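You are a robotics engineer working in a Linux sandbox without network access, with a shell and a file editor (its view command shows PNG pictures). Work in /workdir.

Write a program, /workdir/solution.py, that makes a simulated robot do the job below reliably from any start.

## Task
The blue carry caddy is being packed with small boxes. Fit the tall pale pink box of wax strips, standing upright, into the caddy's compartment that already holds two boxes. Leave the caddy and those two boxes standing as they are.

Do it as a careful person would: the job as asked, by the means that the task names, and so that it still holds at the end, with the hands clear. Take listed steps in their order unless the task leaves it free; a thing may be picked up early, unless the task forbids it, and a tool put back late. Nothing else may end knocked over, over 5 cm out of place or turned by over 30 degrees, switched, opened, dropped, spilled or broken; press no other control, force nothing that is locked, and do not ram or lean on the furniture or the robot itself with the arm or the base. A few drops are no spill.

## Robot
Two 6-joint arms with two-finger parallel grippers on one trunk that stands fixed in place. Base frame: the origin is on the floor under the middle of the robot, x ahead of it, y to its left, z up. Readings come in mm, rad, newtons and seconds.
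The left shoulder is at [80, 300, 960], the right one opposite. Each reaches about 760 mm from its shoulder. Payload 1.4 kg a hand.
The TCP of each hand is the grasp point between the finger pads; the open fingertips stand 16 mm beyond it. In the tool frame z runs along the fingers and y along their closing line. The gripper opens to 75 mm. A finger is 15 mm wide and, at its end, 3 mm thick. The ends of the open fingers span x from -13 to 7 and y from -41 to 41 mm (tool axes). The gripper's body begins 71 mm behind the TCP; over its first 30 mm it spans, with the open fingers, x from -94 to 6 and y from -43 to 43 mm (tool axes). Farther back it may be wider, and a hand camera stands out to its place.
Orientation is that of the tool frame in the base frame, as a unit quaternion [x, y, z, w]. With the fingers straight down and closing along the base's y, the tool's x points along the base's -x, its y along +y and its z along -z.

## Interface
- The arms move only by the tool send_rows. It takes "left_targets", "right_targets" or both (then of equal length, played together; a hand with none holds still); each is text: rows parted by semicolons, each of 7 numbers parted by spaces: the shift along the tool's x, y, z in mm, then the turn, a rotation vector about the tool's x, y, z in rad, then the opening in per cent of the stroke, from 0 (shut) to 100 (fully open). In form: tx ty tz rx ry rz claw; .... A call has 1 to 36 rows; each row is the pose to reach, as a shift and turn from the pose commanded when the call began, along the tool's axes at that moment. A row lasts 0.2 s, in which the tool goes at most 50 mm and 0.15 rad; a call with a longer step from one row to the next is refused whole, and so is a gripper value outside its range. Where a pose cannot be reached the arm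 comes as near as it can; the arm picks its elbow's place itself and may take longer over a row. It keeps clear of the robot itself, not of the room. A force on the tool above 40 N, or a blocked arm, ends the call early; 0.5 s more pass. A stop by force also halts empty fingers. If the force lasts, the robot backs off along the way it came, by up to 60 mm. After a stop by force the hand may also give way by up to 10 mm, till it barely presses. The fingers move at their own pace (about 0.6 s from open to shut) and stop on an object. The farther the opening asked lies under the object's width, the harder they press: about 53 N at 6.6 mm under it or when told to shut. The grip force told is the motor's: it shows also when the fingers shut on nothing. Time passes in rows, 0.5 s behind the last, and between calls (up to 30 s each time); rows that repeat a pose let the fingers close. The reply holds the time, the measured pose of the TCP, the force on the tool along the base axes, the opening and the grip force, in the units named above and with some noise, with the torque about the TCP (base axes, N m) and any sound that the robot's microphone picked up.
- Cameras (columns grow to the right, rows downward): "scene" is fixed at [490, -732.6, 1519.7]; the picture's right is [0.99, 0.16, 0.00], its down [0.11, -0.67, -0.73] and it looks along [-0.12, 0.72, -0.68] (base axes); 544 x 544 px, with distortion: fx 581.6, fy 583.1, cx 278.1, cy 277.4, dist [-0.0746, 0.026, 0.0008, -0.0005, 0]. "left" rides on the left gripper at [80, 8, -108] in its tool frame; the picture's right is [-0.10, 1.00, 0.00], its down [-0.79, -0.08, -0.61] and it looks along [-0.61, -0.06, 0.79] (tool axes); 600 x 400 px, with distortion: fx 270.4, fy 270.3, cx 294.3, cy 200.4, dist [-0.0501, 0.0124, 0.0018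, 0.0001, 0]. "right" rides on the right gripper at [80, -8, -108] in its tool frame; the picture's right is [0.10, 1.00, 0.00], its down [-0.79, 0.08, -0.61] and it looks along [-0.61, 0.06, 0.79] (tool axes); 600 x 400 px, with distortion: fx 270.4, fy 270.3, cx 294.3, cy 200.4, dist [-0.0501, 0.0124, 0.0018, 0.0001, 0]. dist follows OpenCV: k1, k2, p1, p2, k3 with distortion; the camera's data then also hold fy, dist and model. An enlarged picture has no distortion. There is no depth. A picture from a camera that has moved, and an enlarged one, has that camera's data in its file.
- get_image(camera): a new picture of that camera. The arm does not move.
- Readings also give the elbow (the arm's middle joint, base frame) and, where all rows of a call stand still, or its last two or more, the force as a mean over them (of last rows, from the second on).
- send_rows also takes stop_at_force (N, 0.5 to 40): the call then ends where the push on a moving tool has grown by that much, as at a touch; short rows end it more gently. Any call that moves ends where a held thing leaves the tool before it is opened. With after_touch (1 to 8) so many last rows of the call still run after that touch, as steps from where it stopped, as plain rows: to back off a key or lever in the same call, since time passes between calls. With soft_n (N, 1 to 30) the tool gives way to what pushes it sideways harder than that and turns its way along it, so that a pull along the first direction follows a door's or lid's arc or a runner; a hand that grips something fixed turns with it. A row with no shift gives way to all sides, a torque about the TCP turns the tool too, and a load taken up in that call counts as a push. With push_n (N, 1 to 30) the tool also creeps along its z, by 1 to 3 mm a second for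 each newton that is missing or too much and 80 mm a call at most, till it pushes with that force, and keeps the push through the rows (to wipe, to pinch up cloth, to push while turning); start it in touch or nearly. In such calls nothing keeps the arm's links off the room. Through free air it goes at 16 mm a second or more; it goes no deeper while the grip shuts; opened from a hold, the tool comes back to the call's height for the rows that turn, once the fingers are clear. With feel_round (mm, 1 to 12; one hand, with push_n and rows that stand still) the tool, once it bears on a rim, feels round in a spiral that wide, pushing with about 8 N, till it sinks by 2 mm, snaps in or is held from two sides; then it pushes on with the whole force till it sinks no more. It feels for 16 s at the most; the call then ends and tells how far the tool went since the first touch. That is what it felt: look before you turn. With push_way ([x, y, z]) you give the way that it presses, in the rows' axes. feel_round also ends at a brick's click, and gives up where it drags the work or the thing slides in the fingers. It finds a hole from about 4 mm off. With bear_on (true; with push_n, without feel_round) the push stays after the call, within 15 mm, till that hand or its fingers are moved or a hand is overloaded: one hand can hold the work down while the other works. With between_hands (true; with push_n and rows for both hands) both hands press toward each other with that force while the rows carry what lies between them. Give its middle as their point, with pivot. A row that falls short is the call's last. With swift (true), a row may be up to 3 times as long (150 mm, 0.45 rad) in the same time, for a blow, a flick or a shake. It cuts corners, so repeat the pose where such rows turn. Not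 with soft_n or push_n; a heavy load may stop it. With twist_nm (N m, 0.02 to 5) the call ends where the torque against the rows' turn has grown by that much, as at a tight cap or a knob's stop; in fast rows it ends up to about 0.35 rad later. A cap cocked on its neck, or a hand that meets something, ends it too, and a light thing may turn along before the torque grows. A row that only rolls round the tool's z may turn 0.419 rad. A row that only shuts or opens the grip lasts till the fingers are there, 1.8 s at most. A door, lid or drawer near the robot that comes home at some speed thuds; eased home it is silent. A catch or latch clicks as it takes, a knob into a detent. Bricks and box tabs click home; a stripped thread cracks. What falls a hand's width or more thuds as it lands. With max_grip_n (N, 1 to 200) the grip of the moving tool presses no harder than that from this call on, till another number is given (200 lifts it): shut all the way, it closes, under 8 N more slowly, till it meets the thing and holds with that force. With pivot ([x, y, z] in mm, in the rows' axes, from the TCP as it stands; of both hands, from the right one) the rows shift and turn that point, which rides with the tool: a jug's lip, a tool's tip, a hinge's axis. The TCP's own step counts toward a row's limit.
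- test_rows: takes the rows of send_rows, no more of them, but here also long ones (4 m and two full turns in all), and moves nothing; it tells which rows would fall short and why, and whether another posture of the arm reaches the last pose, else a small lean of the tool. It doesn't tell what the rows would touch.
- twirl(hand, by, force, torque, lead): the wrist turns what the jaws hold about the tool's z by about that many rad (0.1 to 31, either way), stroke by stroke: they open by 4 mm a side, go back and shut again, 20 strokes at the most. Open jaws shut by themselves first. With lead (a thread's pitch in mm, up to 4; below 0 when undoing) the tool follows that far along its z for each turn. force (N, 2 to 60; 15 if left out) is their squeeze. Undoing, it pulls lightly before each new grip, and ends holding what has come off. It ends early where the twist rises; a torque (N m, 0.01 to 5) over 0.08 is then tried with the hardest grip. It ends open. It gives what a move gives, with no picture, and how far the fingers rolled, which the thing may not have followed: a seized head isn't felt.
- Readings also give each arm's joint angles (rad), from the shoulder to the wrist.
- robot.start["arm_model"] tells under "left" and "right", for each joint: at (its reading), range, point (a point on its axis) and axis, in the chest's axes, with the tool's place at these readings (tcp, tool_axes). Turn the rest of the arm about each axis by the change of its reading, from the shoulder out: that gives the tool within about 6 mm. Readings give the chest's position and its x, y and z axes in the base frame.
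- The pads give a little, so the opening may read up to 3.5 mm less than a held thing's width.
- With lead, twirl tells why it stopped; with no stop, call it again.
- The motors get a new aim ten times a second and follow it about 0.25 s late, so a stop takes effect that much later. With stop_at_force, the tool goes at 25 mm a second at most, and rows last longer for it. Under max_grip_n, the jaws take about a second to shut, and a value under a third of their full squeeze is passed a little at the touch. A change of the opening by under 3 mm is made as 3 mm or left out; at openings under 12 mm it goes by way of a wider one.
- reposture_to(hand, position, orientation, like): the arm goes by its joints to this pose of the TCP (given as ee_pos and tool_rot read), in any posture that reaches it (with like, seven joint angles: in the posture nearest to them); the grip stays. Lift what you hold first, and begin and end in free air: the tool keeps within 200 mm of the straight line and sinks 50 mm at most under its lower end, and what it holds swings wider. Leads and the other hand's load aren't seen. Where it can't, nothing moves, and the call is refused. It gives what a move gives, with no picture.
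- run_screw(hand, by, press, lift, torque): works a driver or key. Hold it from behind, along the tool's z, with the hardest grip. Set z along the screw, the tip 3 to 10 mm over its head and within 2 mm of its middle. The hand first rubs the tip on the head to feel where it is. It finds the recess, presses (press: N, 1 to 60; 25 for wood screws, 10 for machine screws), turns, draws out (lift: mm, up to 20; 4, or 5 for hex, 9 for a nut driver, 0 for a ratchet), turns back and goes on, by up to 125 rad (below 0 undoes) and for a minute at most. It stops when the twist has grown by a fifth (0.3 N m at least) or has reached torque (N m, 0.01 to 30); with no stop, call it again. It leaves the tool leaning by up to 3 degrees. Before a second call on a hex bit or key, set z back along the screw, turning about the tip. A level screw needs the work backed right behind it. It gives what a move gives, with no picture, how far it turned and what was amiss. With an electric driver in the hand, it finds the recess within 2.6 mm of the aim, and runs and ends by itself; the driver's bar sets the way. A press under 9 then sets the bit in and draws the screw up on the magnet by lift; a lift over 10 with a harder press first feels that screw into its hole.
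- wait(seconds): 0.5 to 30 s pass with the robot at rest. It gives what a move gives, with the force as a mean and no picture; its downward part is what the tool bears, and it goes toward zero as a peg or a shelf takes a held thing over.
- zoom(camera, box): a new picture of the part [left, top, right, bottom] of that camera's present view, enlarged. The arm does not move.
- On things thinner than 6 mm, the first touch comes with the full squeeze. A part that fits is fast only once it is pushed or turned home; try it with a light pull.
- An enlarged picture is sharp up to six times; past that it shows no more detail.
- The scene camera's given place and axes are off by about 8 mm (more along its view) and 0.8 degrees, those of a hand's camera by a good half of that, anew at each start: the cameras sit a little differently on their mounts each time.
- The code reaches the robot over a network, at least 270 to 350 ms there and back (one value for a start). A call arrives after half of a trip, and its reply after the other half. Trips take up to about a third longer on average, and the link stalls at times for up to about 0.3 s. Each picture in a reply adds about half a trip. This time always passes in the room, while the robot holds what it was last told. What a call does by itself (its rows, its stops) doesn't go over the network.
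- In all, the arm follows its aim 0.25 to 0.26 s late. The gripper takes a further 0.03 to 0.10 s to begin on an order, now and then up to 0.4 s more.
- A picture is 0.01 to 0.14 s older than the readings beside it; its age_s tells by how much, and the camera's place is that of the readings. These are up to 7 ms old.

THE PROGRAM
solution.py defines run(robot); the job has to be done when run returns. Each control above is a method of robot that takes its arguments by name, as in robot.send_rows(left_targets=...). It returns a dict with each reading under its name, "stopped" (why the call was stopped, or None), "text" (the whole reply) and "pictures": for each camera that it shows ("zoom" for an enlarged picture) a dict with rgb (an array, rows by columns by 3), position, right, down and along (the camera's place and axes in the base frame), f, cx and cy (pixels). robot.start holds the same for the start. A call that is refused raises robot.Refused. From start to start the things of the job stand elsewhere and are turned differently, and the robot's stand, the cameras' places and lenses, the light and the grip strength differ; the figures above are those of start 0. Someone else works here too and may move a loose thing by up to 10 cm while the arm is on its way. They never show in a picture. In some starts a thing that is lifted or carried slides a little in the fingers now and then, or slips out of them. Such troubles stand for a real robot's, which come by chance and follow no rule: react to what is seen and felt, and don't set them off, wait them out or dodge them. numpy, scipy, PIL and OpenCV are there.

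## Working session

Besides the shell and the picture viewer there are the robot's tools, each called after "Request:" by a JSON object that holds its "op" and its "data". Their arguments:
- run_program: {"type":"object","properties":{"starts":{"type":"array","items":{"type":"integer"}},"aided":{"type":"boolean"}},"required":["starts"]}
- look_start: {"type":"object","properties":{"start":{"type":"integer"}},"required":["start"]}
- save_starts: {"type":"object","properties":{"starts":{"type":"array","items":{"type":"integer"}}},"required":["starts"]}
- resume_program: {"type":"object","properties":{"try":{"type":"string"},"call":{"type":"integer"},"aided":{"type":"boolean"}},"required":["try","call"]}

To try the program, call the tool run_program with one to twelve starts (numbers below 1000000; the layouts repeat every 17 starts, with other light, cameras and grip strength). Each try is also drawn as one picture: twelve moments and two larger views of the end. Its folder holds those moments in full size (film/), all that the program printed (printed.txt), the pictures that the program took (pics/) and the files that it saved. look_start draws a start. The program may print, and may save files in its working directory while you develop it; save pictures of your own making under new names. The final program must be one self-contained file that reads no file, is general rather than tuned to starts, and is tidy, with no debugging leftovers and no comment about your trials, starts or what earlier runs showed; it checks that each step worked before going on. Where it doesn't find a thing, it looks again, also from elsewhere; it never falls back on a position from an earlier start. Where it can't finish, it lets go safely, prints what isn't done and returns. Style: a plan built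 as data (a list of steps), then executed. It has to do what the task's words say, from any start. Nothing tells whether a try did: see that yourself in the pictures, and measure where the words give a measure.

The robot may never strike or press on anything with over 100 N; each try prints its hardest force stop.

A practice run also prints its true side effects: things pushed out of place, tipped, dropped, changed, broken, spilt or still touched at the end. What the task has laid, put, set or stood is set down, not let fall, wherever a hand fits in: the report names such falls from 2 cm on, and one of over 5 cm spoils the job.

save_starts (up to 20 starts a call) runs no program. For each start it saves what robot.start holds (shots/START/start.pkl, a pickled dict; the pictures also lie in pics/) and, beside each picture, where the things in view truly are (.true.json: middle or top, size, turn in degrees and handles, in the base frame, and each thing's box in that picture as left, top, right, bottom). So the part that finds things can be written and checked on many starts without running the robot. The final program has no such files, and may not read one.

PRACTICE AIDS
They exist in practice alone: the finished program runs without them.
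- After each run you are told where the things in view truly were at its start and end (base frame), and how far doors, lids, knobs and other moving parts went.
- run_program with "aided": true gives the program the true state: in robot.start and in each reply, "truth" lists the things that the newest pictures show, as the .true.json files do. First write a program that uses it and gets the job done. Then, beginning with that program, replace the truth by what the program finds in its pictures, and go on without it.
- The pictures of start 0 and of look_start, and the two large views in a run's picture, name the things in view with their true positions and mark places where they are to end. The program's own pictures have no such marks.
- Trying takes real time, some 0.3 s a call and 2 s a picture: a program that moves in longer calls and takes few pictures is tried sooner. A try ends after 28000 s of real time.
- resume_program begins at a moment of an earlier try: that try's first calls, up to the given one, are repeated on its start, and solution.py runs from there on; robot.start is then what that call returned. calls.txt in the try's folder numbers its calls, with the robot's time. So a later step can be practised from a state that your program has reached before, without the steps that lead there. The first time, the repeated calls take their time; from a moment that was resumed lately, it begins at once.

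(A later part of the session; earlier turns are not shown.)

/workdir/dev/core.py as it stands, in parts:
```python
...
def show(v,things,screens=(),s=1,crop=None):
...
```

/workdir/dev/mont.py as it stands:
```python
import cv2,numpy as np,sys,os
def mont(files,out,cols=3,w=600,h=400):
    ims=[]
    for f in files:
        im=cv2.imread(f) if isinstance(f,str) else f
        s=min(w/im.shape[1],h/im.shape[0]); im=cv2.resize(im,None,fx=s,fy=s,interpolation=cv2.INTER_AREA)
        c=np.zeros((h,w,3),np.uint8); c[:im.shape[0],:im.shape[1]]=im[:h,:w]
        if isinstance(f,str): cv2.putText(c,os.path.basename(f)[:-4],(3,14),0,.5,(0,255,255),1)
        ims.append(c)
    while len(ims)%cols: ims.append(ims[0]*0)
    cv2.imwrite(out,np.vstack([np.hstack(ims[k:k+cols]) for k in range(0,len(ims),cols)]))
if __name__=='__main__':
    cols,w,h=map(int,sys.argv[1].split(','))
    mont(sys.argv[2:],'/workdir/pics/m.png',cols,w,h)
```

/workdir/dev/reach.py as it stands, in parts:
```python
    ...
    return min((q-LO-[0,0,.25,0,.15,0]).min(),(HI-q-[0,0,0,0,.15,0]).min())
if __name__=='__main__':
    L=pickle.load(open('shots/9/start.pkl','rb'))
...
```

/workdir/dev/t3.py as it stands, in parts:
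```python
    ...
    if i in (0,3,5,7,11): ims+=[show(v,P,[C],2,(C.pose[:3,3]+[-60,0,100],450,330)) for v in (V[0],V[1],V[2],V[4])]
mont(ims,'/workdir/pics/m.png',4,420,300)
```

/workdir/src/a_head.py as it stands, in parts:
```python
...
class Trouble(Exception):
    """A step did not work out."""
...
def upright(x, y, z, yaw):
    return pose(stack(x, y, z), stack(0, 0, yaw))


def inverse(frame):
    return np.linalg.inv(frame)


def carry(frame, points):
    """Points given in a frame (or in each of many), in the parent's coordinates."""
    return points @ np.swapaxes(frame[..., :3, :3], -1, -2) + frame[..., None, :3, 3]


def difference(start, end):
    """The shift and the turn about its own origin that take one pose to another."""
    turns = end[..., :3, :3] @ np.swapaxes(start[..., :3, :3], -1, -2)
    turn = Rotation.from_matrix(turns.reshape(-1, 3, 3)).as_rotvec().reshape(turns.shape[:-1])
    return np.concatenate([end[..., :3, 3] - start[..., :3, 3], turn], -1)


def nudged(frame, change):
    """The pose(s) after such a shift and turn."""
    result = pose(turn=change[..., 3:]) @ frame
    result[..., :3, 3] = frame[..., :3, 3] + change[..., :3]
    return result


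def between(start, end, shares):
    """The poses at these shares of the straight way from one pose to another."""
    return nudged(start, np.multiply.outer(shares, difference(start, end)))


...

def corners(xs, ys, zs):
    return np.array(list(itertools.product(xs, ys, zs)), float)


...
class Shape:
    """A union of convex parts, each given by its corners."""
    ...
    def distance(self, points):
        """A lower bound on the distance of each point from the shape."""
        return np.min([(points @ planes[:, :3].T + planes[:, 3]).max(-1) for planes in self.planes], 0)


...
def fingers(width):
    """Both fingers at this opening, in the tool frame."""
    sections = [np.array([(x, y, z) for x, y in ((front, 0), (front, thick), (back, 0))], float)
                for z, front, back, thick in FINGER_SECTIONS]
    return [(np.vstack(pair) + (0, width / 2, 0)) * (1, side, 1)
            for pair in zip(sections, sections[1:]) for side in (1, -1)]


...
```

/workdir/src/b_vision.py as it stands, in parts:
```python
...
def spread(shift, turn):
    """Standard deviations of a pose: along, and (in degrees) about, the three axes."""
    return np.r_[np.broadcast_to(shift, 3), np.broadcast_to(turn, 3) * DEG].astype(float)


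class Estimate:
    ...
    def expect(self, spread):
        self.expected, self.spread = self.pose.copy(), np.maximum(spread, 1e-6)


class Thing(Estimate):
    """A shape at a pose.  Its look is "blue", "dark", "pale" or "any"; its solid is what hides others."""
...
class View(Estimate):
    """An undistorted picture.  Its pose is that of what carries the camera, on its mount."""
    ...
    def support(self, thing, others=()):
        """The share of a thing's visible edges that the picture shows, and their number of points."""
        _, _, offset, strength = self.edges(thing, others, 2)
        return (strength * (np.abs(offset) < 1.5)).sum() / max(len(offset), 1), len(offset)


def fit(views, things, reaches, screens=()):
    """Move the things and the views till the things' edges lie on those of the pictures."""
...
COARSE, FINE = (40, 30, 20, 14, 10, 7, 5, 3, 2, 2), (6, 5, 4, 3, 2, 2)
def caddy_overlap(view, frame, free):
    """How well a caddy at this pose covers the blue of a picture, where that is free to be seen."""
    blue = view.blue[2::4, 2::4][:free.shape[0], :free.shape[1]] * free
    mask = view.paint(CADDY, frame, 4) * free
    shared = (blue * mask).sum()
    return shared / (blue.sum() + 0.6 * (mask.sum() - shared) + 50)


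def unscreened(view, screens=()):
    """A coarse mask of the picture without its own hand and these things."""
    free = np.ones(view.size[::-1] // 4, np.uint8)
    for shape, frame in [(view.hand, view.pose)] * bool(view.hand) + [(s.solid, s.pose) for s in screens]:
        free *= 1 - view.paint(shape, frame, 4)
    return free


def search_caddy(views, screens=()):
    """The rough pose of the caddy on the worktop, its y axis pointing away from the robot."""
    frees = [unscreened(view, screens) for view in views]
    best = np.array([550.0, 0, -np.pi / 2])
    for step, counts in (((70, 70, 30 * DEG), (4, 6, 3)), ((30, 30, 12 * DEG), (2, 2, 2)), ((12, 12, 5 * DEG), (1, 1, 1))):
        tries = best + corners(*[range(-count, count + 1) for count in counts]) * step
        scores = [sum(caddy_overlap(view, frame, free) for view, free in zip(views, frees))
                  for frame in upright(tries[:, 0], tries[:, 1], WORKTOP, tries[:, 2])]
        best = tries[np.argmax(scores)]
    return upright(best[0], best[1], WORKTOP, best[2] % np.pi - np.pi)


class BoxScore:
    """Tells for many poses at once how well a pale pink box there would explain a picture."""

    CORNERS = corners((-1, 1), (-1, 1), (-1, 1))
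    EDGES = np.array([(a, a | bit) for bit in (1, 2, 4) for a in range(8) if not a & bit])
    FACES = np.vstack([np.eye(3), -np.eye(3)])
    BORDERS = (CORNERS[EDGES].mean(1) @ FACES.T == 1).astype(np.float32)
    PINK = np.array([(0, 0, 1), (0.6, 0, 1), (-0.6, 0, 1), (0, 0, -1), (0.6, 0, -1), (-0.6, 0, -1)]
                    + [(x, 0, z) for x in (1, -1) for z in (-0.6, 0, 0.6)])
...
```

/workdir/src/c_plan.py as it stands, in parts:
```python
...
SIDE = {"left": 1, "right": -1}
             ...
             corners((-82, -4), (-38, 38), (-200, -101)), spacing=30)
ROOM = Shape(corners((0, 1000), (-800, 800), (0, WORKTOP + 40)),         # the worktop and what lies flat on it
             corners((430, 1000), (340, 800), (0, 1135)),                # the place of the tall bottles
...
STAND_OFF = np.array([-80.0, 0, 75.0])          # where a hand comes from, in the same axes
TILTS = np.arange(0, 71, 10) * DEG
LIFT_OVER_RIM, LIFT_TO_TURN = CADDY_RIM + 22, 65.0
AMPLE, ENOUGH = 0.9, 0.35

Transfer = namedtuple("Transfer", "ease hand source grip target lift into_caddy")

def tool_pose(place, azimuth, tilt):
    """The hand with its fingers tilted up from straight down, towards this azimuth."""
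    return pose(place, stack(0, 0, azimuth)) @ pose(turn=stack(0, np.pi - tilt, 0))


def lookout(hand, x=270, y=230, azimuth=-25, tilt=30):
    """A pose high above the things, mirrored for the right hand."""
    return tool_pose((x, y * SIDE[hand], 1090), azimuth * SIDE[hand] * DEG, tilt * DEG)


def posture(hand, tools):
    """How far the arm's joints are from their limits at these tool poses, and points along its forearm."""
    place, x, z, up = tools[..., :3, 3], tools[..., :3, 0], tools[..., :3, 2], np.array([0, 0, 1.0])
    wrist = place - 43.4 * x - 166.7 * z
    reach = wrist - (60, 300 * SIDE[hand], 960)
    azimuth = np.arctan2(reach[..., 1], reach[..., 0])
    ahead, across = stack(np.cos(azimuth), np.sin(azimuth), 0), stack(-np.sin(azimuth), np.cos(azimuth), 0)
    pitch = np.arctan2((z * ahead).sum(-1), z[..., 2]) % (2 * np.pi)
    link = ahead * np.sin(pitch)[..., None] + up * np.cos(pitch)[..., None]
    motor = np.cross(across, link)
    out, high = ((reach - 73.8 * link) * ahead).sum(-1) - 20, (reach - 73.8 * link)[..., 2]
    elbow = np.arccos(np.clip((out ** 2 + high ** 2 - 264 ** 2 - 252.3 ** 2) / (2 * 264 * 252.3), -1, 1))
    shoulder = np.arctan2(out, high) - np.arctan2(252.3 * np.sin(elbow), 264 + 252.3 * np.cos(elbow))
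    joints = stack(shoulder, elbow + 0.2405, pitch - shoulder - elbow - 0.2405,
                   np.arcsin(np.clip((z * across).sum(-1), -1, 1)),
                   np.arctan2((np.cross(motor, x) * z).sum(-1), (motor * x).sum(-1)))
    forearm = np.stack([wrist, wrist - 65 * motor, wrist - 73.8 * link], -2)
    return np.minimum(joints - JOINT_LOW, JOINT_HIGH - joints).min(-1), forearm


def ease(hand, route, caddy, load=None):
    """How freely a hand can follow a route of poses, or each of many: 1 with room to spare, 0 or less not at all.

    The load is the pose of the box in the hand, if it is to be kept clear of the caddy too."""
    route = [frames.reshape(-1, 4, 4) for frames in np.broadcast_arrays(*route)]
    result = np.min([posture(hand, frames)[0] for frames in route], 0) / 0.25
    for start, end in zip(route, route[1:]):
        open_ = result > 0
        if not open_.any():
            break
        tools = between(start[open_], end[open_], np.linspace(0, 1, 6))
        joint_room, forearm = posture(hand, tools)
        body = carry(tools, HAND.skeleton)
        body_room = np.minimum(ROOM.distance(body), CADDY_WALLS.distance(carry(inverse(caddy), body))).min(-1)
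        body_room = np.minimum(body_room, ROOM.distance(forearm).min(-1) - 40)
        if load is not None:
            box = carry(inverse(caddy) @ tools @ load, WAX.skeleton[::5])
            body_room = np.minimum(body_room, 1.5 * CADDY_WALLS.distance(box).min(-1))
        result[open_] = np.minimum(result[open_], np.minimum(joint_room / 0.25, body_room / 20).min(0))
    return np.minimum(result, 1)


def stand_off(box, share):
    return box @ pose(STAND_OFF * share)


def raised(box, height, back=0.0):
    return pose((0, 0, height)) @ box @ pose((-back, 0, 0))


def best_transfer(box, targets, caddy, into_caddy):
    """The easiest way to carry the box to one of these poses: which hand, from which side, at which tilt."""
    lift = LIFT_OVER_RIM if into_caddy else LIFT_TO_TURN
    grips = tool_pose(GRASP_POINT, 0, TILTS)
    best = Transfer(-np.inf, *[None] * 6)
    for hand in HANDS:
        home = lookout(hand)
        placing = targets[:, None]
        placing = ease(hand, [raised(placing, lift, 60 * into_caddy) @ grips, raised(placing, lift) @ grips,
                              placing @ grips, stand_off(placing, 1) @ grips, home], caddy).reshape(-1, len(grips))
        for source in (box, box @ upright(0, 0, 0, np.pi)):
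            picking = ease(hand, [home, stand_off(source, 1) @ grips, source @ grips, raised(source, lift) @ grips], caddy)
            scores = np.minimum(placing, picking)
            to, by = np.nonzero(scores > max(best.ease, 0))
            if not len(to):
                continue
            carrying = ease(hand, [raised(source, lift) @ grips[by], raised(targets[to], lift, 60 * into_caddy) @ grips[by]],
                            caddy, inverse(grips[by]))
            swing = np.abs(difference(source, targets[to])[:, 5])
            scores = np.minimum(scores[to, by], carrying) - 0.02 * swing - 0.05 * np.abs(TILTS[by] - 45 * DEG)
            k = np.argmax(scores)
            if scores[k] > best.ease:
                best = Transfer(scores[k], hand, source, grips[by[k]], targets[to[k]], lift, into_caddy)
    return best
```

```bash
cd /workdir; python - <<'E'
p='src/c_plan.py'; s=open(p).read()
s=s.replace('WORKTOP + 40)),         #','WORKTOP + 30)),         #')
s=s.replace('TILTS = np.arange(0, 71, 10) * DEG','TILTS = np.r_[0:40:10, 40:71:5] * DEG')
s=s.replace('Transfer = namedtuple("Transfer", "ease hand source','Transfer = namedtuple("Transfer", "ease arm source')
s=s.replace('def ease(hand, route, caddy, load=None):','def ease(arm, route, caddy, load=None):')
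s=s.replace('''def posture(hand, tools):
    """How far the arm's joints are from their limits at these tool poses, and points along its forearm."""
''','''def posture(arm, tools):
    """How far the arm's joints are from their limits at these tool poses, and points along its forearm."""
    tools = tools @ inverse(arm.offset)
''')
s=s.replace('300 * SIDE[hand], 960','300 * SIDE[arm.hand], 960').replace('posture(hand, frames)','posture(arm, frames)').replace('posture(hand, tools)','posture(arm, tools)')
s=s.replace('def best_transfer(box,','def best_transfer(arms, box,').replace('''    for hand in HANDS:
        home = lookout(hand)''','''    for arm in arms:
        home = lookout(arm.hand)''').replace('ease(hand, [','ease(arm, [').replace('Transfer(scores[k], hand,','Transfer(scores[k], arm,')
open(p,'w').write(s)

p='src/b_vision.py'; s=open(p).read()
a=s.index('def search_caddy'); b=s.index('class BoxScore')
s=s[:a]+'''def search_caddy(views, start, steps, screens=()):
    """The rough pose of the caddy on the worktop near (x, y, yaw), its y axis pointing away from the robot."""
    frees = [unscreened(view, screens) for view in views]
    best = np.array(start, float)
    for step, counts in ((70, steps), (30, (2, 2, 1)), (12, (1, 1, 1))):
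        tries = best + corners(*[range(-count, count + 1) for count in counts]) * (1, 1, 0.45 * DEG) * step
        scores = [sum(caddy_overlap(view, frame, free) for view, free in zip(views, frees))
                  for frame in upright(tries[:, 0], tries[:, 1], WORKTOP, tries[:, 2])]
        best = tries[np.argmax(scores)]
    return upright(best[0], best[1], WORKTOP, best[2] % np.pi - np.pi)


def best_fit(views, candidates, reaches, merit, known=(), screens=()):
    """Fit each candidate in turn.  Returns the best with its merit, and leaves all else as fitted to it."""
    shared, results = [*views, *known], []
    before = [item.pose for item in shared]
    for candidate in candidates:
        for item, frame in zip(shared, before):
            item.pose = frame
        fit(views, [candidate, *known], reaches, screens)
        results.append((merit(candidate), candidate, [item.pose for item in shared]))
    score, best, after = max(results, key=lambda result: result[0])
    for item, frame in zip(shared, after):
        item.pose = frame
    return best, score


'''+s[b:]
open(p,'w').write(s)
E
cat > src/d_arm.py <<'E'

# ---------------------------------------------------------------- the arms

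def camera_pose(picture):
    axes = Rotation.from_matrix(np.c_[picture["right"], picture["down"], picture["along"]])
    return pose(picture["position"], axes.as_rotvec())


class Arm:
    """One arm.  Its offset leads from the pose that the motors tell to the one that the camera shows."""

    def __init__(self, robot, hand):
        self.robot, self.hand, self.offset, self.claw = robot, hand, np.eye(4), 100
        self.take(robot.start)
        self.mount = self.given_mount = inverse(self.read) @ camera_pose(robot.start["pictures"][hand])

    @property
    def pose(self):
        return self.read @ self.offset

    def take(self, reply):
        turn = Rotation.from_quat(reply[self.hand + "_tool_rot"]).as_rotvec()
        self.read = pose(reply[self.hand + "_ee_pos"], turn)
        self.width = reply[self.hand + "_gripper_width"]

    def send(self, frames, **options):
        """Play these poses as rows; returns why the robot stopped early, if it did."""
        rows = difference(np.eye(4), inverse(self.read) @ frames @ inverse(self.offset))
        text = ";".join(" ".join(f"{value:.4f}" for value in (*row, self.claw)) for row in rows)
        reply = self.robot.send_rows(**{self.hand + "_targets": text}, **options)
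        self.take(reply)
        return reply["stopped"]

    def move(self, *waypoints, pace=25, **options):
        """Go straight from pose to pose, by at most pace mm a row."""
        frames = []
        for start, end in zip((self.pose, *waypoints), waypoints):
            shift, turn = np.linalg.norm(difference(start, end).reshape(2, 3), axis=1)
            count = int(max(shift, 250 * turn) / pace) + 1
            frames += list(between(start, end, np.arange(1, count + 1) / count))
        for first in range(0, len(frames), 35):
            part = frames[first:first + 35]
            stopped = self.send(np.array(part + part[-1:]), **options)
            if stopped:
                raise Trouble(f"the {self.hand} arm was stopped: {stopped}")

    def miss(self, target):
        """How far the hand is from a pose, in mm at a finger's length."""
        return np.linalg.norm(difference(self.pose, target) * (1, 1, 1, 100, 100, 100))

    def reach(self, target, within, pace=25, **options):
        """Move to a pose and make up for what the soft joints leave."""
        for _ in range(3):
            self.move(target, pace=pace, **options)
            if self.miss(target) < within:
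                return
        if self.miss(target) > within + 10:
            raise Trouble(f"the {self.hand} arm does not get where it should")

    def set_claw(self, claw, **options):
        self.claw = claw
        self.send(np.array([self.pose] * 3), **options)

    def view(self, spread):
        picture = self.robot.get_image(camera=self.hand)["pictures"][self.hand]
        self.read = camera_pose(picture) @ inverse(self.given_mount)
        return View(picture, self.pose, spread, self.mount, Shape(*fingers(self.width), PALM, spacing=50))

    def learn(self, view):
        """Take the pose of a fitted view for the hand's true one."""
        self.offset = inverse(self.read) @ view.pose

    def find_mount(self):
        """Tell from the outline of the fingers how the camera sits on the hand."""
        picture = self.robot.get_image(camera=self.hand)["pictures"][self.hand]
        view = View(picture, self.given_mount, spread(4, 0.35))
        fit([view], [Thing(Shape(*fingers(self.width), spacing=2), "dark", np.eye(4))],
            (20, 14, 10, 8, 6, 5, 4, 3, 3), [Thing(Shape(PALM), "dark", np.eye(4))])
        self.mount = view.pose
E
cat > src/e_job.py <<'E'

# ---------------------------------------------------------------- the job

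LOOKOUTS = ((270, 230, -25, 30), (320, 150, -10, 30), (300, 330, -45, 35))
PARKED = (270, 380, -5, 35)
ROUNDS = 5
GRIP_FORCE = 200


class Job:
    """What is known of the caddy and the box, and the steps that work on them."""

    def __init__(self, robot):
        self.robot = robot
        self.arms = [Arm(robot, hand) for hand in HANDS]
        self.caddy = self.box = self.slot = self.transfer = None
        self.load = None        # the box in the hand's frame, while it is held
        self.packed = []
        self.views = []

    @property
    def arm(self):
        return self.transfer.arm

    # Getting to know the table.

    def raise_hands(self):
        for arm in self.arms:
            x, y, z = arm.pose[:3, 3]
            back = -12 * np.array([x - 60, y - 300 * SIDE[arm.hand], 0]) / (x - 60)
            arm.move(pose(back + (0, 0, 20)) @ arm.pose, pose(back + (0, 0, max(1005 - z, 20))) @ arm.pose,
                     tool_pose((270, 300 * SIDE[arm.hand], 1070), 0, 25 * DEG), lookout(arm.hand))
            arm.find_mount()

    def look_round(self, spot):
        for arm in self.arms:
            if arm.miss(lookout(arm.hand, *spot)) > 20:
                arm.move(lookout(arm.hand, *spot))
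        picture = self.robot.get_image(camera="scene")["pictures"]["scene"]
        self.views = [arm.view(spread(7, 2.5)) for arm in self.arms]
        self.views.append(View(picture, camera_pose(picture), spread(6, 0.6)))

    def find_caddy(self):
        candidates = [Thing(CADDY, "blue", search_caddy(self.views, (550, 0, yaw), (4, 6, 0)),
                            spread((40, 40, 0), (0, 0, 10)), CADDY_WALLS) for yaw in np.arange(4) * np.pi / 4]
        self.caddy, seen = best_fit(self.views, candidates, COARSE,
                                    lambda caddy: np.mean(sorted(view.support(caddy)[0] for view in self.views)[-2:]))
        note("caddy", seen)
        if seen < 0.55:
            raise Trouble("the caddy is not to be seen")
        for view in self.views:
            view.expect(spread(2, 0.4))
        self.caddy.expect(spread((1, 1, 0), (0, 0, 0.2)))

    def find_slot(self):
        """Find the compartment with the two boxes, and the spot in it that is farthest from them."""
        places = np.arange(-118.0, 119, 2)
        pairs = []
        for across in (-COMPARTMENT_MIDDLE, COMPARTMENT_MIDDLE):
            boxes = [Thing(PACKED, "any", self.caddy.pose @ pose((along, across * 59 / 57, CADDY_FLOOR + PACKED_SIZE[2] / 2)))
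                     for along in places]
            scores = np.array([sum((share - 0.2) * count for share, count in (view.support(box, [self.caddy]) for view in self.views))
                               for box in boxes])
            together = np.minimum.outer(scores, scores) + 0.2 * np.add.outer(scores, scores)
            together[np.subtract.outer(places, places) < PACKED_SIZE[0]] = -np.inf
            first, second = np.unravel_index(np.argmax(together), together.shape)
            pairs.append((min(scores[first], scores[second]), across, places[[first, second]], [boxes[first], boxes[second]]))
        seen, across, taken, self.packed = max(pairs, key=lambda pair: pair[0])
        note("slot", [pair[:3] for pair in pairs])
        room = np.minimum(np.abs(np.subtract.outer(places, taken)).min(1) - PACKED_SIZE[0] / 2, 155 - np.abs(places))
        if seen < 15 or room.max() < 45:
            raise Trouble("the two packed boxes with a gap beside them are not to be seen")
        self.slot = pose((places[np.argmax(room)], across, CADDY_FLOOR + WAX_SIZE[2] / 2))

    def find_box(self):
        grid = corners(np.arange(280, 760, 7), np.arange(-450, 450, 7), np.arange(0, np.pi, 12 * DEG))
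        frames = upright(grid[:, 0], grid[:, 1], WORKTOP + WAX_SIZE[2] / 2, grid[:, 2])
        frames = frames[CADDY.distance(carry(inverse(self.caddy.pose), frames[:, :3, 3])) > 10]
        judges = [BoxScore(view) for view in self.views]
        candidates = [Thing(WAX, "pale", frame, spread((10, 10, 0), (0, 0, 10)))
                      for frame in distinct(frames, sum(judge(frames) for judge in judges), 3, 25)]
        self.box, seen = best_fit(self.views, candidates, FINE,
                                  lambda box: sum(judge(box.pose[None])[0] for judge in judges), [self.caddy])
        note("box", seen, [judge(self.box.pose[None])[0] for judge in judges])
        if seen < 0.55:
            raise Trouble("the box of wax strips is not to be seen standing on the worktop")

    def survey(self):
        for spot in LOOKOUTS:
            self.look_round(spot)
            try:
                self.find_caddy()
                self.find_box()
                self.find_slot()
            except Trouble as trouble:
                if spot is LOOKOUTS[-1]:
                    raise
                print(f"Looking from elsewhere: {trouble}.")
                continue
            for arm, view in zip(self.arms, self.views):
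                arm.learn(view)
            return

    def choose_transfer(self):
        """Straight into the caddy if a hand can do that with ease, else first to a handier place."""
        caddy, box = self.caddy.pose, self.box.pose
        slots = caddy @ self.slot @ upright(0, 0, 0, np.arange(0, 360, 10) * DEG)
        best = best_transfer(self.arms, box, slots, caddy, True)
        merit = best.ease + 0.3 if best.ease > ENOUGH else best.ease
        towards = (caddy @ self.slot)[:3, 3] - box[:3, 3]
        for shift, turn in itertools.product((0, 40, 80, 120), (0, 30, -30, 60, -60, 90)):
            if merit > AMPLE - shift / 400:
                break
            place = pose(towards * (1, 1, 0) * shift / np.linalg.norm(towards)) @ box @ upright(0, 0, 0, turn * DEG)
            if CADDY.distance(carry(inverse(caddy) @ place, WAX.skeleton)).min() < 15:
                continue
            first = best_transfer(self.arms, box, place @ upright(0, 0, 0, np.array([0, np.pi])), caddy, False)
            if first.ease > merit:
                both = min(first.ease, best_transfer(self.arms, place, slots, caddy, True).ease) - shift / 400
                if both > merit:
                    best, merit = first, both
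        note("plan", best.ease, merit, best.into_caddy)
        if best.ease < ENOUGH / 2:
            raise Trouble("neither hand has a way to carry the box")
        self.transfer = best
        self.box.pose = best.source
        self.goal = inverse(caddy) @ best.target

    # Picking the box up.

    def make_room(self):
        for arm in self.arms:
            arm.move(lookout(arm.hand, *(LOOKOUTS[0] if arm is self.arm else PARKED)))

    def go(self, target, within, pace, **options):
        self.arm.reach(target, within, pace, **options)

    def approach(self, share, within, pace):
        self.go(stand_off(self.box.pose, share) @ self.transfer.grip, within, pace)

    def sight_box(self, doubt):
        """Find the box in the hand's picture, up to doubt mm from where it is thought to be."""
        view = self.arm.view(spread(4, 1.2))
        self.caddy.expect(spread((3, 3, 0), (0, 0, 0.5)))
        self.box.expect(spread((doubt, doubt, 0), (0, 0, doubt / 3)))
        fit([view], [self.caddy], COARSE[3:], [self.box])
        judge = BoxScore(view)
        steps = np.linspace(-doubt, doubt, 13)
        tries = self.box.pose @ upright(*corners(steps, steps, steps[3:-3:3] / 2, steps[::2] * DEG * 0.7).T)
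        best = tries[np.argmax(judge(tries))]
        lower = pose((0, 0, self.box.pose[2, 3] - best[2, 3]))
        self.box.pose, view.pose = lower @ best, lower @ view.pose
        fit([view], [self.box, self.caddy], (8, *FINE))
        seen = judge(self.box.pose[None])[0]
        self.views = [view]
        note("sight box", seen, view.support(self.box), view.support(self.caddy, [self.box]), difference(self.box.expected, self.box.pose), difference(view.expected, view.pose))
        if seen < 0.15:
            raise Trouble("the box is not where it was")
        self.arm.learn(view)

    def grip(self):
        load = inverse(self.arm.pose) @ self.box.pose
        self.arm.set_claw(0, max_grip_n=GRIP_FORCE)
        self.load = Thing(WAX, "pale", nudged(inverse(self.transfer.grip), difference(inverse(self.transfer.grip), load) * (1, 0, 1, 0, 1, 0)))
        self.check_grip()

    def check_grip(self):
        if not WAX_SIZE[1] - 6 < self.arm.width < WAX_SIZE[1] + 4:
            raise Trouble("the fingers do not hold the box")

    # Carrying it.

    def bring(self, box, within, pace, **options):
        self.go(box @ inverse(self.load.pose), within, pace, **options)
        self.check_grip()

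    def lift(self):
        self.bring(raised(self.box.pose, self.transfer.lift), 12, 15)

    def convey(self, height, back, within, pace):
        self.bring(raised(self.caddy.pose @ self.goal, height, back), within, pace)

    def sight_load(self):
        """See how the box sits in the fingers, and where the caddy is from there."""
        view = self.arm.view(np.zeros(6))
        view.pose = np.eye(4)
        view.expect(np.zeros(6))
        self.load.expect(spread((6, 1.5, 6), (0.7, 4, 0.7)))
        fit([view], [self.load], (16, 12, 8, *FINE))
        note("load", view.support(self.load), difference(self.load.expected, self.load.pose))
        view.pose = self.arm.pose
        view.expect(spread(4, 1.2))
        held = Thing(WAX, "pale", view.pose @ self.load.pose)
        self.caddy.expect(spread((8, 8, 0), (0, 0, 1.5)))
        fit([view], [self.caddy], COARSE[2:], [held])
        note("caddy", view.support(self.caddy, [held]), difference(self.caddy.expected, self.caddy.pose), difference(view.expected, view.pose))
        self.views = [view]
        self.arm.learn(view)

    def set_down(self):
        down = self.arm.read[:3, :3].T @ (0, 0, -1)
        self.arm.send(np.array([self.arm.pose] * 8), push_n=3, push_way=down.tolist())
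        self.check_grip()
        self.box.pose = self.arm.pose @ self.load.pose
        note("down", difference(self.caddy.pose @ self.goal, self.box.pose))
        if abs(difference(self.caddy.pose @ self.goal, self.box.pose)[2]) > 15:
            raise Trouble("the box does not come to rest where it should")

    def let_go(self):
        self.arm.set_claw(100)
        self.load = None
        self.arm.move(stand_off(self.box.pose, 1) @ inverse(self.box.pose) @ self.arm.pose, pace=15)


def transfer_steps(transfer):
    lift = transfer.lift
    steps = [("make room", Job.make_room),
             ("go before the box", Job.approach, 1, 8, 25),
             ("sight the box", Job.sight_box, 36),
             ("come closer", Job.approach, 0.45, 4, 15),
             ("sight the box", Job.sight_box, 12),
             ("straddle the box", Job.approach, 0, 3, 10),
             ("sight the box", Job.sight_box, 6),
             ("centre on the box", Job.approach, 0, 2, 10),
             ("grip the box", Job.grip),
             ("sight", Job.sight_load),
             ("lift the box", Job.lift),
             ("sight", Job.sight_load)]
    if transfer.into_caddy:
        steps += [("carry it before the caddy", Job.convey, lift, 60, 8, 20),
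                  ("sight", Job.sight_load),
                  ("carry it over the gap", Job.convey, lift, 0, 3, 15),
                  ("sight", Job.sight_load),
                  ("lower it to the rim", Job.convey, 120, 0, 2, 10),
                  ("lower it halfway", Job.convey, 70, 0, 3, 10),
                  ("sight", Job.sight_load)]
    else:
        steps += [("carry it to a handier place", Job.convey, lift, 0, 5, 15),
                  ("sight", Job.sight_load)]
    return steps + [("lower it", Job.convey, 12, 0, 3, 10),
                    ("sight", Job.sight_load),
                    ("set it down", Job.set_down),
                    ("let go", Job.let_go)]


def execute(job, steps):
    for name, action, *arguments in steps:
        try:
            action(job, *arguments)
        except Trouble as trouble:
            raise Trouble(f"could not {name}: {trouble}") from None
        finally:
            snap(job, name)


def run(robot):
    job = Job(robot)
    execute(job, [("raise the hands", Job.raise_hands)])
    for _ in range(ROUNDS):
        try:
            execute(job, [("survey", Job.survey), ("plan", Job.choose_transfer)])
            execute(job, transfer_steps(job.transfer))
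            if job.transfer.into_caddy:
                job.views = [job.arm.view(spread(4, 1))]
                snap(job, "after")
                job.look_round(LOOKOUTS[0])
                snap(job, "end")
                return
        except Trouble as trouble:
            print(trouble)
            if job.load is not None:
                job.look_round(LOOKOUTS[0]) if job.arm.width < 10 else None
                return
E
cat > dev/wrap.py <<'E'


import pickle, time, traceback
LOG = dict(calls=[], snaps=[], notes=[])
np.set_printoptions(suppress=True, linewidth=220, precision=2)
def _fmt(a):
    if isinstance(a, np.ndarray) and a.shape == (6,): return str(np.r_[a[:3], a[3:] / DEG].round(1))
    if isinstance(a, (list, tuple)): return '(' + ' '.join(map(_fmt, a)) + ')'
    if isinstance(a, (float, np.floating)): return '%.2f' % a
    return str(a)
def note(*a): LOG['notes'].append((len(LOG['calls']), ' '.join(map(_fmt, a))))
def snap(job, name):
    p = lambda t: None if t is None else t.pose.copy()
    LOG['snaps'].append(dict(call=len(LOG['calls']), name=name, caddy=p(job.caddy), box=p(job.box), load=p(job.load), slot=job.slot, goal=getattr(job, 'goal', None),
        hand=job.transfer and job.transfer.arm.hand, arms={a.hand: dict(read=a.read, offset=a.offset, mount=a.mount, width=a.width) for a in job.arms},
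        views=[(v.pose.copy(), v.mount) for v in job.views], grip=job.transfer and job.transfer.grip))
    note('-- ' + name, 'cpu %.1f' % time.process_time())
class Recorder:
    def __init__(self, robot): self.robot, self.start, self.Refused = robot, robot.start, robot.Refused; LOG['start'] = dict(robot.start)
    def __getattr__(self, name):
        def call(**kw):
            r = getattr(self.robot, name)(**kw); LOG['calls'].append((name, kw, dict(r))); return r
        return call
_run = run
def run(robot):
    try: _run(Recorder(robot))
    except Exception: print(traceback.format_exc()[-900:])
    finally: pickle.dump(LOG, open('log.pkl', 'wb'))
E
cat > dev/build.sh <<'E'
#!/bin/bash
cd /workdir; cat src/[a-y]_*.py > solution.py; [ "$1" = final ] || cat dev/wrap.py >> solution.py; python -c "import ast;ast.parse(open('solution.py').read())"; wc -l solution.py
E
chmod +x dev/build.sh; dev/build.sh
cat > dev/notes.py <<'E'
import pickle,sys,numpy as np
L=pickle.load(open(f'/workdir/runs/{sys.argv[1]}/log.pkl','rb')); calls='-c' in sys.argv; k=0
for c,t in L['notes']:
    while calls and k<c:
        n,kw,r=L['calls'][k]; k+=1
        if n=='send_rows':
            h='left' if 'left_targets' in kw else 'right'
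            print('     ',k,h[0],kw[h+'_targets'].count(';')+1,'t',r['clock'],r[h+'_ee_pos'],'F',r[h+'_wrist_force'],'w',r[h+'_gripper_width'],r[h+'_grasp_force'],r['stopped'] or '')
    print(c,t)
E
```

```text
936 solution.py
```

Request:
{"op": "run_program", "data": {"starts": [2], "aided": true}}

```text
start 2: the program ran to its end; ended at 25 s after 11 calls; force stops 0; side effects: none; picture: runs/005_start2/film.png
truly, at the start (base frame, mm): wax strips box middle [411.0, 75.0, 917.0], turned 26.0 degrees; caddy top [503.0, -170.0, 854.0], turned -90.0 degrees; washing machine start button middle [382.0, 275.0, 760.0], slid to -0.0 (shut 0.0, open 2.0); tumble dryer power button middle [362.0, -260.0, 760.0], slid to -0.0 (shut 0.0, open 2.0); washing machine power button middle [382.0, 380.0, 760.0], slid to -0.0 (shut 0.0, open 2.0); tumble dryer start button middle [362.0, -365.0, 760.0], slid to -0.0 (shut 0.0, open 2.0); cotton buds box middle [503.0, -280.0, 896.0], turned -90.0 degrees; spray bottle middle [570.0, 400.0, 985.0], turned -90.0 degrees; tumble dryer program dial middle [354.0, -105.0, 776.0], turned to 0.0 degrees (shut 0.0, open 315.0); tumble dryer water tank middle [436.0, 78.0, 768.0], slid to 0.0 (shut 0.0, open 200.0); washing machine program dial middle [374.0, 535.0, 776.0], turned to 0.0 degrees (shut 0.0, open 315.0); carry caddy middle [562.0, -170.0, 955.0], turned -90.0 degrees; contact lenses box middle [615.0, 110.0, 875.0], turned -90.0 degrees; cotton buds box middle [503.0, -60.0, 896.0], turned -90.0 degrees; squeegee middle [650.0, 650.0, 862.0], turned -90.0 degrees
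truly, at the end (base frame, mm): wax strips box middle [411.0, 75.0, 917.0], turned 26.0 degrees; caddy top [503.0, -170.0, 854.0], turned -90.0 degrees; cotton buds box middle [503.0, -60.0, 896.0], turned -90.0 degrees; tumble dryer program dial middle [354.0, -105.0, 776.0], turned to 0.0 degrees (shut 0.0, open 315.0); tumble dryer water tank middle [436.0, 78.0, 768.0], slid to 0.0 (shut 0.0, open 200.0); spray bottle trigger middle [570.0, 437.0, 1075.0], turned to -0.0 degrees (shut 0.0, open 20.0); carry caddy middle [562.0, -170.0, 955.0], turned -90.0 degrees; spray bottle middle [570.0, 400.0, 985.0], turned -90.0 degrees; contact lenses box middle [615.0, 110.0, 875.0], turned -90.0 degrees; washing machine power button middle [382.0, 380.0, 760.0], slid to -0.0 (shut 0.0, open 2.0); washing machine start button middle [382.0, 275.0, 760.0], slid to -0.0 (shut 0.0, open 2.0); washing machine program dial middle [374.0, 535.0, 776.0], turned to 0.0 degrees (shut 0.0, open 315.0); cotton buds box middle [503.0, -280.0, 896.0], turned -90.0 degrees; tumble dryer power button middle [362.0, -260.0, 760.0], slid to -0.0 (shut 0.0, open 2.0)
truly, parts that move: washing machine start button slides from 0 (shut) to 2 (open) mm: -0 at the start, -0 to -0 on the way, -0 at the end; tumble dryer power button slides from 0 (shut) to 2 (open) mm: -0 at the start, -0 to -0 on the way, -0 at the end; washing machine power button slides from 0 (shut) to 2 (open) mm: -0 at the start, -0 to -0 on the way, -0 at the end; tumble dryer start button slides from 0 (shut) to 2 (open) mm: -0 at the start, -0 to -0 on the way, -0 at the end; tumble dryer program dial turns from 0 (shut) to 315 (open) degrees: 0 at the start, 0 to 0 on the way, 0 at the end; tumble dryer water tank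 slides from 0 (shut) to 200 (open) mm: 0 at the start, 0 to 0 on the way, 0 at the end; washing machine program dial turns from 0 (shut) to 315 (open) degrees: 0 at the start, 0 to 0 on the way, 0 at the end; spray bottle trigger turns from 0 (shut) to 20 (open) degrees: -0 at the start, -0 to -0 on the way, -0 at the end
Traceback (most recent call last):
  File "solution.py", line 934, in run
    try: _run(Recorder(robot))
         ~~~~^^^^^^^^^^^^^^^^^
  File "solution.py", line 897, in run
    execute(job, transfer_steps(job.transfer))
    ~~~~~~~^^^^^^^^^^^^^^^^^^^^^^^^^^^^^^^^^^^
  File "solution.py", line 884, in execute
    action(job, *arguments)
    ~~~~~~^^^^^^^^^^^^^^^^^
  File "solution.py", line 784, in sight_box
    tries = self.box.pose @ upright(*corners(steps, steps, steps[3:-3:3] / 2, steps[::2] * DEG * 0.7).T)
                                     ~~~~~~~^^^^^^^^^^^^^^^^^^^^^^^^^^^^^^^^^^^^^^^^^^^^^^^^^^^^^^^^^
TypeError: corners() takes 3 positional arguments but 4 were given
```

```bash
cd /workdir; python - <<'E'
p='src/a_head.py'; s=open(p).read()
s=s.replace('''def corners(xs, ys, zs):
    return np.array(list(itertools.product(xs, ys, zs)), float)''','''def corners(*axes):
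    """Every combination of the values on these axes."""
    return np.array(list(itertools.product(*axes)), float)''')
open(p,'w').write(s)
E
dev/build.sh; python dev/notes.py 005_start2 -c
```

```text
937 solution.py
      1 l 17 t 4.1 [269.1, 232.4, 1088.8] F [0.1, 1.1, -1.3] w 75.1 0.1 
      3 r 17 t 9.1 [268.0, -232.9, 1087.2] F [-0.8, -1.5, -2.6] w 75.1 0.2 
4 -- raise the hands cpu 0.6
7 caddy 0.87
7 box 0.98 (0.34 0.40 0.24)
7 slot ((143.35 -57.00 [ 108. -110.]) (23.42 57.00 [94. 14.]))
7 -- survey cpu 6.2
7 plan 0.87 1.17 True
7 -- plan cpu 6.5
      8 l 8 t 19.8 [274.0, 381.5, 1084.3] F [0.1, -2.3, -1.4] w 75.1 0.0 
      9 r 3 t 21.2 [271.5, -225.9, 1095.7] F [1.7, -0.7, 2.0] w 75.1 0.0 
9 -- make room cpu 6.5
      10 r 12 t 24.6 [321.2, 34.7, 1040.4] F [-2.7, -5.4, -2.1] w 75.1 0.1 
10 -- go before the box cpu 6.6
11 -- sight the box cpu 7.3
```

Request:
{"op": "run_program", "data": {"starts": [2], "aided": true}}

```text
start 2: the program ran to its end; ended at 78 s after 45 calls; force stops 0; side effects: carton broken; picture: runs/006_start2/film.png
truly, at the start (base frame, mm): wax strips box middle [411.0, 75.0, 917.0], turned 26.0 degrees; caddy top [503.0, -170.0, 854.0], turned -90.0 degrees; washing machine start button middle [382.0, 275.0, 760.0], slid to -0.0 (shut 0.0, open 2.0); tumble dryer power button middle [362.0, -260.0, 760.0], slid to -0.0 (shut 0.0, open 2.0); washing machine power button middle [382.0, 380.0, 760.0], slid to -0.0 (shut 0.0, open 2.0); tumble dryer start button middle [362.0, -365.0, 760.0], slid to -0.0 (shut 0.0, open 2.0); cotton buds box middle [503.0, -280.0, 896.0], turned -90.0 degrees; spray bottle middle [570.0, 400.0, 985.0], turned -90.0 degrees; tumble dryer program dial middle [354.0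, -105.0, 776.0], turned to 0.0 degrees (shut 0.0, open 315.0); tumble dryer water tank middle [436.0, 78.0, 768.0], slid to 0.0 (shut 0.0, open 200.0); washing machine program dial middle [374.0, 535.0, 776.0], turned to 0.0 degrees (shut 0.0, open 315.0); carry caddy middle [562.0, -170.0, 955.0], turned -90.0 degrees; contact lenses box middle [615.0, 110.0, 875.0], turned -90.0 degrees; cotton buds box middle [503.0, -60.0, 896.0], turned -90.0 degrees; squeegee middle [650.0, 650.0, 862.0], turned -90.0 degrees
truly, at the end (base frame, mm): wax strips box middle [497.0, -167.0, 921.0], turned -1.0 degrees; caddy top [504.0, -170.0, 854.0], turned -90.0 degrees; cotton buds box middle [504.0, -280.0, 896.0], turned -90.0 degrees; tumble dryer power button middle [362.0, -260.0, 760.0], slid to -0.0 (shut 0.0, open 2.0); washing machine start button middle [382.0, 275.0, 760.0], slid to -0.0 (shut 0.0, open 2.0); tumble dryer program dial middle [354.0, -105.0, 776.0], turned to 0.0 degrees (shut 0.0, open 315.0); cotton buds box middle [504.0, -60.0, 896.0], turned -90.0 degrees; carry caddy middle [562.0, -170.0, 955.0], turned -90.0 degrees; spray bottle trigger middle [570.0, 437.0, 1075.0], turned to -0.0 degrees (shut 0.0, open 20.0); tumble dryer start button middle [362.0, -365.0, 760.0], slid to -0.0 (shut 0.0, open 2.0); spray bottle middle [570.0, 400.0, 985.0], turned -90.0 degrees; washing machine power button middle [382.0, 380.0, 760.0], slid to -0.0 (shut 0.0, open 2.0); tumble dryer water tank middle [436.0, 78.0, 768.0], slid to 0.0 (shut 0.0, open 200.0); contact lenses box middle [615.0, 110.0, 875.0], turned -90.0 degrees; washing machine program dial middle [374.0, 535.0, 776.0], turned to 0.0 degrees (shut 0.0, open 315.0)
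truly, parts that move: washing machine start button slides from 0 (shut) to 2 (open) mm: -0 at the start, -0 to -0 on the way, -0 at the end; tumble dryer power button slides from 0 (shut) to 2 (open) mm: -0 at the start, -0 to -0 on the way, -0 at the end; washing machine power button slides from 0 (shut) to 2 (open) mm: -0 at the start, -0 to -0 on the way, -0 at the end; tumble dryer start button slides from 0 (shut) to 2 (open) mm: -0 at the start, -0 to -0 on the way, -0 at the end; tumble dryer program dial turns from 0 (shut) to 315 (open) degrees: 0 at the start, 0 to 0 on the way, 0 at the end; tumble dryer water tank slides from 0 (shut) to 200 (open) mm: 0 at the start, 0 to 0 on the way, 0 at the end; washing machine program dial turns from 0 (shut) to 315 (open) degrees: 0 at the start, 0 to 0 on the way, 0 at the end; spray bottle trigger turns from 0 (shut) to 20 (open) degrees: -0 at the start, -0 to -0 on the way, -0 at the end
```

```bash
cd /workdir; python dev/notes.py 006_start2 -c | tail -n +14 | cut -c1-190
```

```text
10 -- go before the box cpu 7.1
11 sight box 0.49 (0.77 234) (0.93 178) [-2.4  4.9 -0.   0.   0.   2.6] [ 3.5 -4.3 -3.  -1.7 -1.5  0.3]
11 -- sight the box cpu 7.8
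      12 r 6 t 28.3 [360.0, 62.5, 1002.3] F [-3.5, -3.2, -2.3] w 75.1 0.1 
12 -- come closer cpu 7.8
13 sight box 0.52 (0.89 232) (0.87 134) [ 0.2 -1.4 -0.   0.   0.  -2.1] [-2.8  0.3 -0.6  0.   0.1 -0.2]
13 -- sight the box cpu 8.6
      14 r 7 t 32.0 [394.9, 81.1, 969.2] F [-1.5, -0.4, 0.8] w 75.1 0.1 
      15 r 2 t 33.3 [396.1, 80.7, 967.1] F [-2.0, -0.7, -0.3] w 75.1 0.0 
      16 r 2 t 34.5 [394.1, 77.0, 964.9] F [2.1, 2.6, -0.3] w 75.1 0.0 
16 -- straddle the box cpu 8.6
17 sight box 0.49 (0.93 164) (0.75 81) [ 2.4  2.8 -0.  -0.   0.   2. ] [ 0.2 -0.4 -0.9  0.4 -0.3 -0.1]
17 -- sight the box cpu 9.2
      18 r 2 t 37.1 [396.3, 82.2, 971.9] F [-4.0, -3.4, -0.9] w 75.1 0.1 
      19 r 2 t 38.4 [397.0, 81.4, 969.7] F [-2.6, -2.2, 0.6] w 75.1 0.0 
      20 r 2 t 39.7 [395.3, 79.9, 963.6] F [-3.7, -3.9, -1.8] w 75.1 0.0 
20 -- centre on the box cpu 9.2
      21 r 3 t 41.5 [395.4, 80.4, 964.5] F [-3.5, -2.9, -0.1] w 20.9 52.5 
21 -- grip the box cpu 9.2
22 load (0.70 132) [-5.8  0.2  4.6  0.5 -0.2 -0. ]
22 caddy (0.67 120) [-1.4  0.3  0.   0.  -0.  -0.1] [ 0.4 -0.1 -1.4 -0.3  0.3  0.2]
22 -- sight cpu 9.3
      23 r 11 t 45.3 [391.1, 75.3, 1100.3] F [-0.5, -0.5, 0.5] w 20.5 52.8 
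23 -- lift the box cpu 9.3
24 load (0.68 128) [-2.6  0.3  4.1  0.   1.8  0.1]
24 caddy (0.96 89) [-2.1 -1.   0.   0.  -0.   0. ] [ 0.5  0.3 -0.6 -0.1  0.1  0.3]
24 -- sight cpu 9.4
      25 r 13 t 49.4 [410.9, -155.7, 1100.2] F [2.2, 2.6, 2.2] w 20.5 53.2 
25 -- carry it before the caddy cpu 9.5
26 load (0.81 131) [ 1.6 -0.  -1.4 -0.  -0.   0.2]
26 caddy (0.85 210) [ 2.4 -4.1 -0.  -0.   0.   0. ] [-0.6  1.   1.9  0.8 -1.1  0.2]
26 -- sight cpu 9.6
      27 r 6 t 52.2 [476.4, -165.5, 1111.3] F [-5.4, -1.7, -6.6] w 20.3 52.5 
      28 r 2 t 53.4 [476.6, -163.9, 1108.0] F [-3.0, -1.5, -2.0] w 20.3 52.8 
28 -- carry it over the gap cpu 9.6
29 load (0.85 131) [ 1.5 -0.1 -1.4 -0.1 -0.  -0.1]
29 caddy (0.85 182) [-1.2  0.3  0.  -0.  -0.  -0.2] [ 0.3 -0.1  0.2  0.2  0.5  0.1]
29 -- sight cpu 9.7
      30 r 3 t 55.6 [480.3, -163.1, 1081.7] F [4.2, 1.9, 2.6] w 20.3 53.2 
      31 r 2 t 56.9 [478.2, -164.1, 1086.8] F [3.7, 1.5, 2.4] w 20.3 53.2 
31 -- lower it to the rim cpu 9.7
      32 r 6 t 59.0 [479.0, -161.7, 1037.2] F [5.3, 2.1, 2.2] w 20.3 52.9 
32 -- lower it halfway cpu 9.7
33 load (0.74 130) [-0.6 -0.1 -1.8 -0.2 -0.6 -0.1]
33 caddy (0.92 139) [ 1.5 -0.4  0.   0.   0.   0.6] [-0.4  0.1 -1.5 -0.4 -0.7 -0.4]
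33 -- sight cpu 9.8
      34 r 7 t 62.0 [480.0, -162.9, 988.7] F [0.5, 0.2, 1.7] w 20.3 52.4 
      35 r 2 t 63.3 [480.6, -163.8, 977.1] F [-1.5, 0.1, -1.2] w 20.3 53.3 
35 -- lower it cpu 9.8
36 load (0.12 128) [-1.7  1.   1.3  0.2  0.1  0.1]
36 caddy (0.94 74) [ 0.5 -2.2 -0.   0.  -0.   0.2] [-0.1  0.5  1.1 -0.   0.3 -0. ]
36 -- sight cpu 9.9
      37 r 8 t 66.5 [483.5, -163.6, 966.0] F [3.6, 2.6, 6.4] w 20.3 52.8 
37 down [ 4.5  4.1 -0.6 -0.2 -0.3 -0.7]
37 -- set it down cpu 9.9
      38 r 3 t 68.5 [483.6, -163.5, 963.7] F [-0.2, 0.3, 0.9] w 74.5 0.1 
      39 r 9 t 71.2 [405.7, -163.5, 1028.1] F [0.6, -1.6, -1.9] w 74.5 0.1 
39 -- let go cpu 9.9
40 -- after cpu 9.9
      41 l 7 t 74.1 [274.9, 235.2, 1084.4] F [-1.5, 1.4, -3.7] w 75.1 0.1 
      42 r 8 t 76.6 [268.4, -223.0, 1099.1] F [0.5, 2.0, -0.1] w 74.5 0.0 
45 -- end cpu 10.0
```

View /workdir/runs/006_start2/film.png

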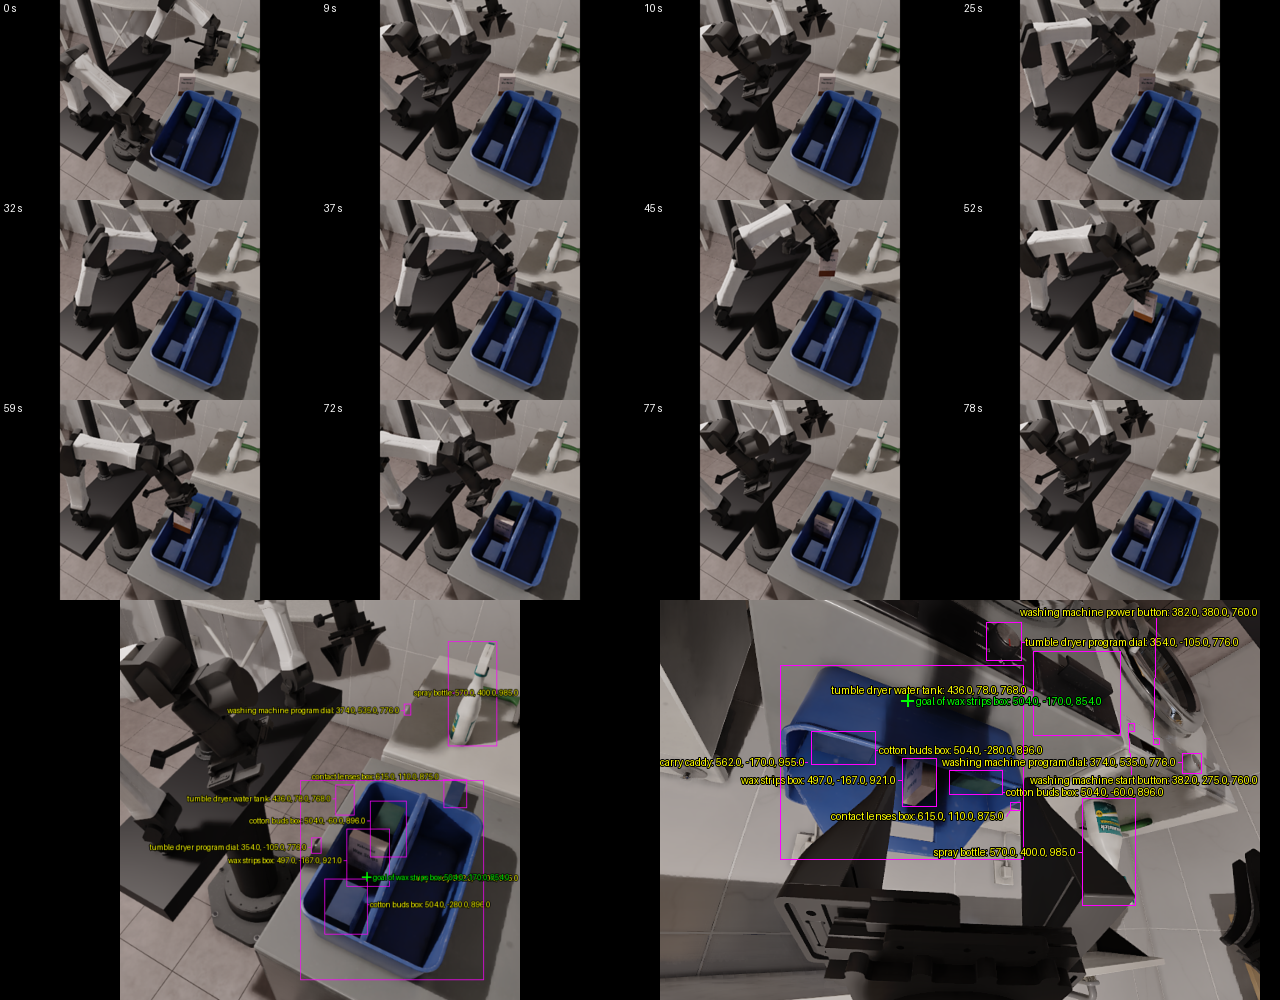

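```bash
cd /workdir; cat > dev/look.py <<'E'
from core import *
def load(run): return pickle.load(open(f'/workdir/runs/{run}/log.pkl','rb'))
def snapviews(L,s):
    pics=[(kw['camera'],list(r['pictures'].values())[0]) for n,kw,r in L['calls'][:s['call']] if n in('get_image','zoom')]
    n=len(s['views']); pics=pics[-n:]
    if n==3: pics=sorted(pics,key=lambda p:['left','right','scene'].index(p[0]))
    return [View(p,T,spread(4,1),m,None if c=='scene' else Shape(*fingers(s['arms'][c]['width']),PALM,spacing=50)) for (c,p),(T,m) in zip(pics,s['views'])]
def things(s,v):
    T=[Thing(CADDY,'blue',s['caddy'],solid=CADDY_WALLS)]
    if s['load'] is not None: a=s['arms'][s['hand']]; T.append(Thing(WAX,'pale',a['read']@a['offset']@s['load']))
    elif s['box'] is not None: T.append(Thing(WAX,'pale',s['box']))
    return T
if __name__=='__main__':
    L=load(sys.argv[1]); ims=[]; last=-1; sel=[int(a) for a in sys.argv[2:]]
    for s in L['snaps']:
        if s['views'] and s['call']!=last and L['calls'][s['call']-1][0] in('get_image','zoom') and (not sel or s['call'] in sel) and s['caddy'] is not None:
            last=s['call']
            for v in snapviews(L,s):
                im=show(v,things(s,v),s=1.5); im=np.ascontiguousarray(im[::-1,::-1][:,100:800]) if v.hand else im
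                cv2.putText(im,'%d %s'%(s['call'],s['name']),(3,24),0,.8,(0,255,255),2); ims.append(im)
    mont(ims,'/workdir/pics/m.png',4 if len(ims)>6 else 3,*((470,400) if len(ims)>6 else (620,530)))
E
cd dev; python look.py 006_start2 11 13 17 22 24 26 29 33 36 40
```

```text
(no output)
```

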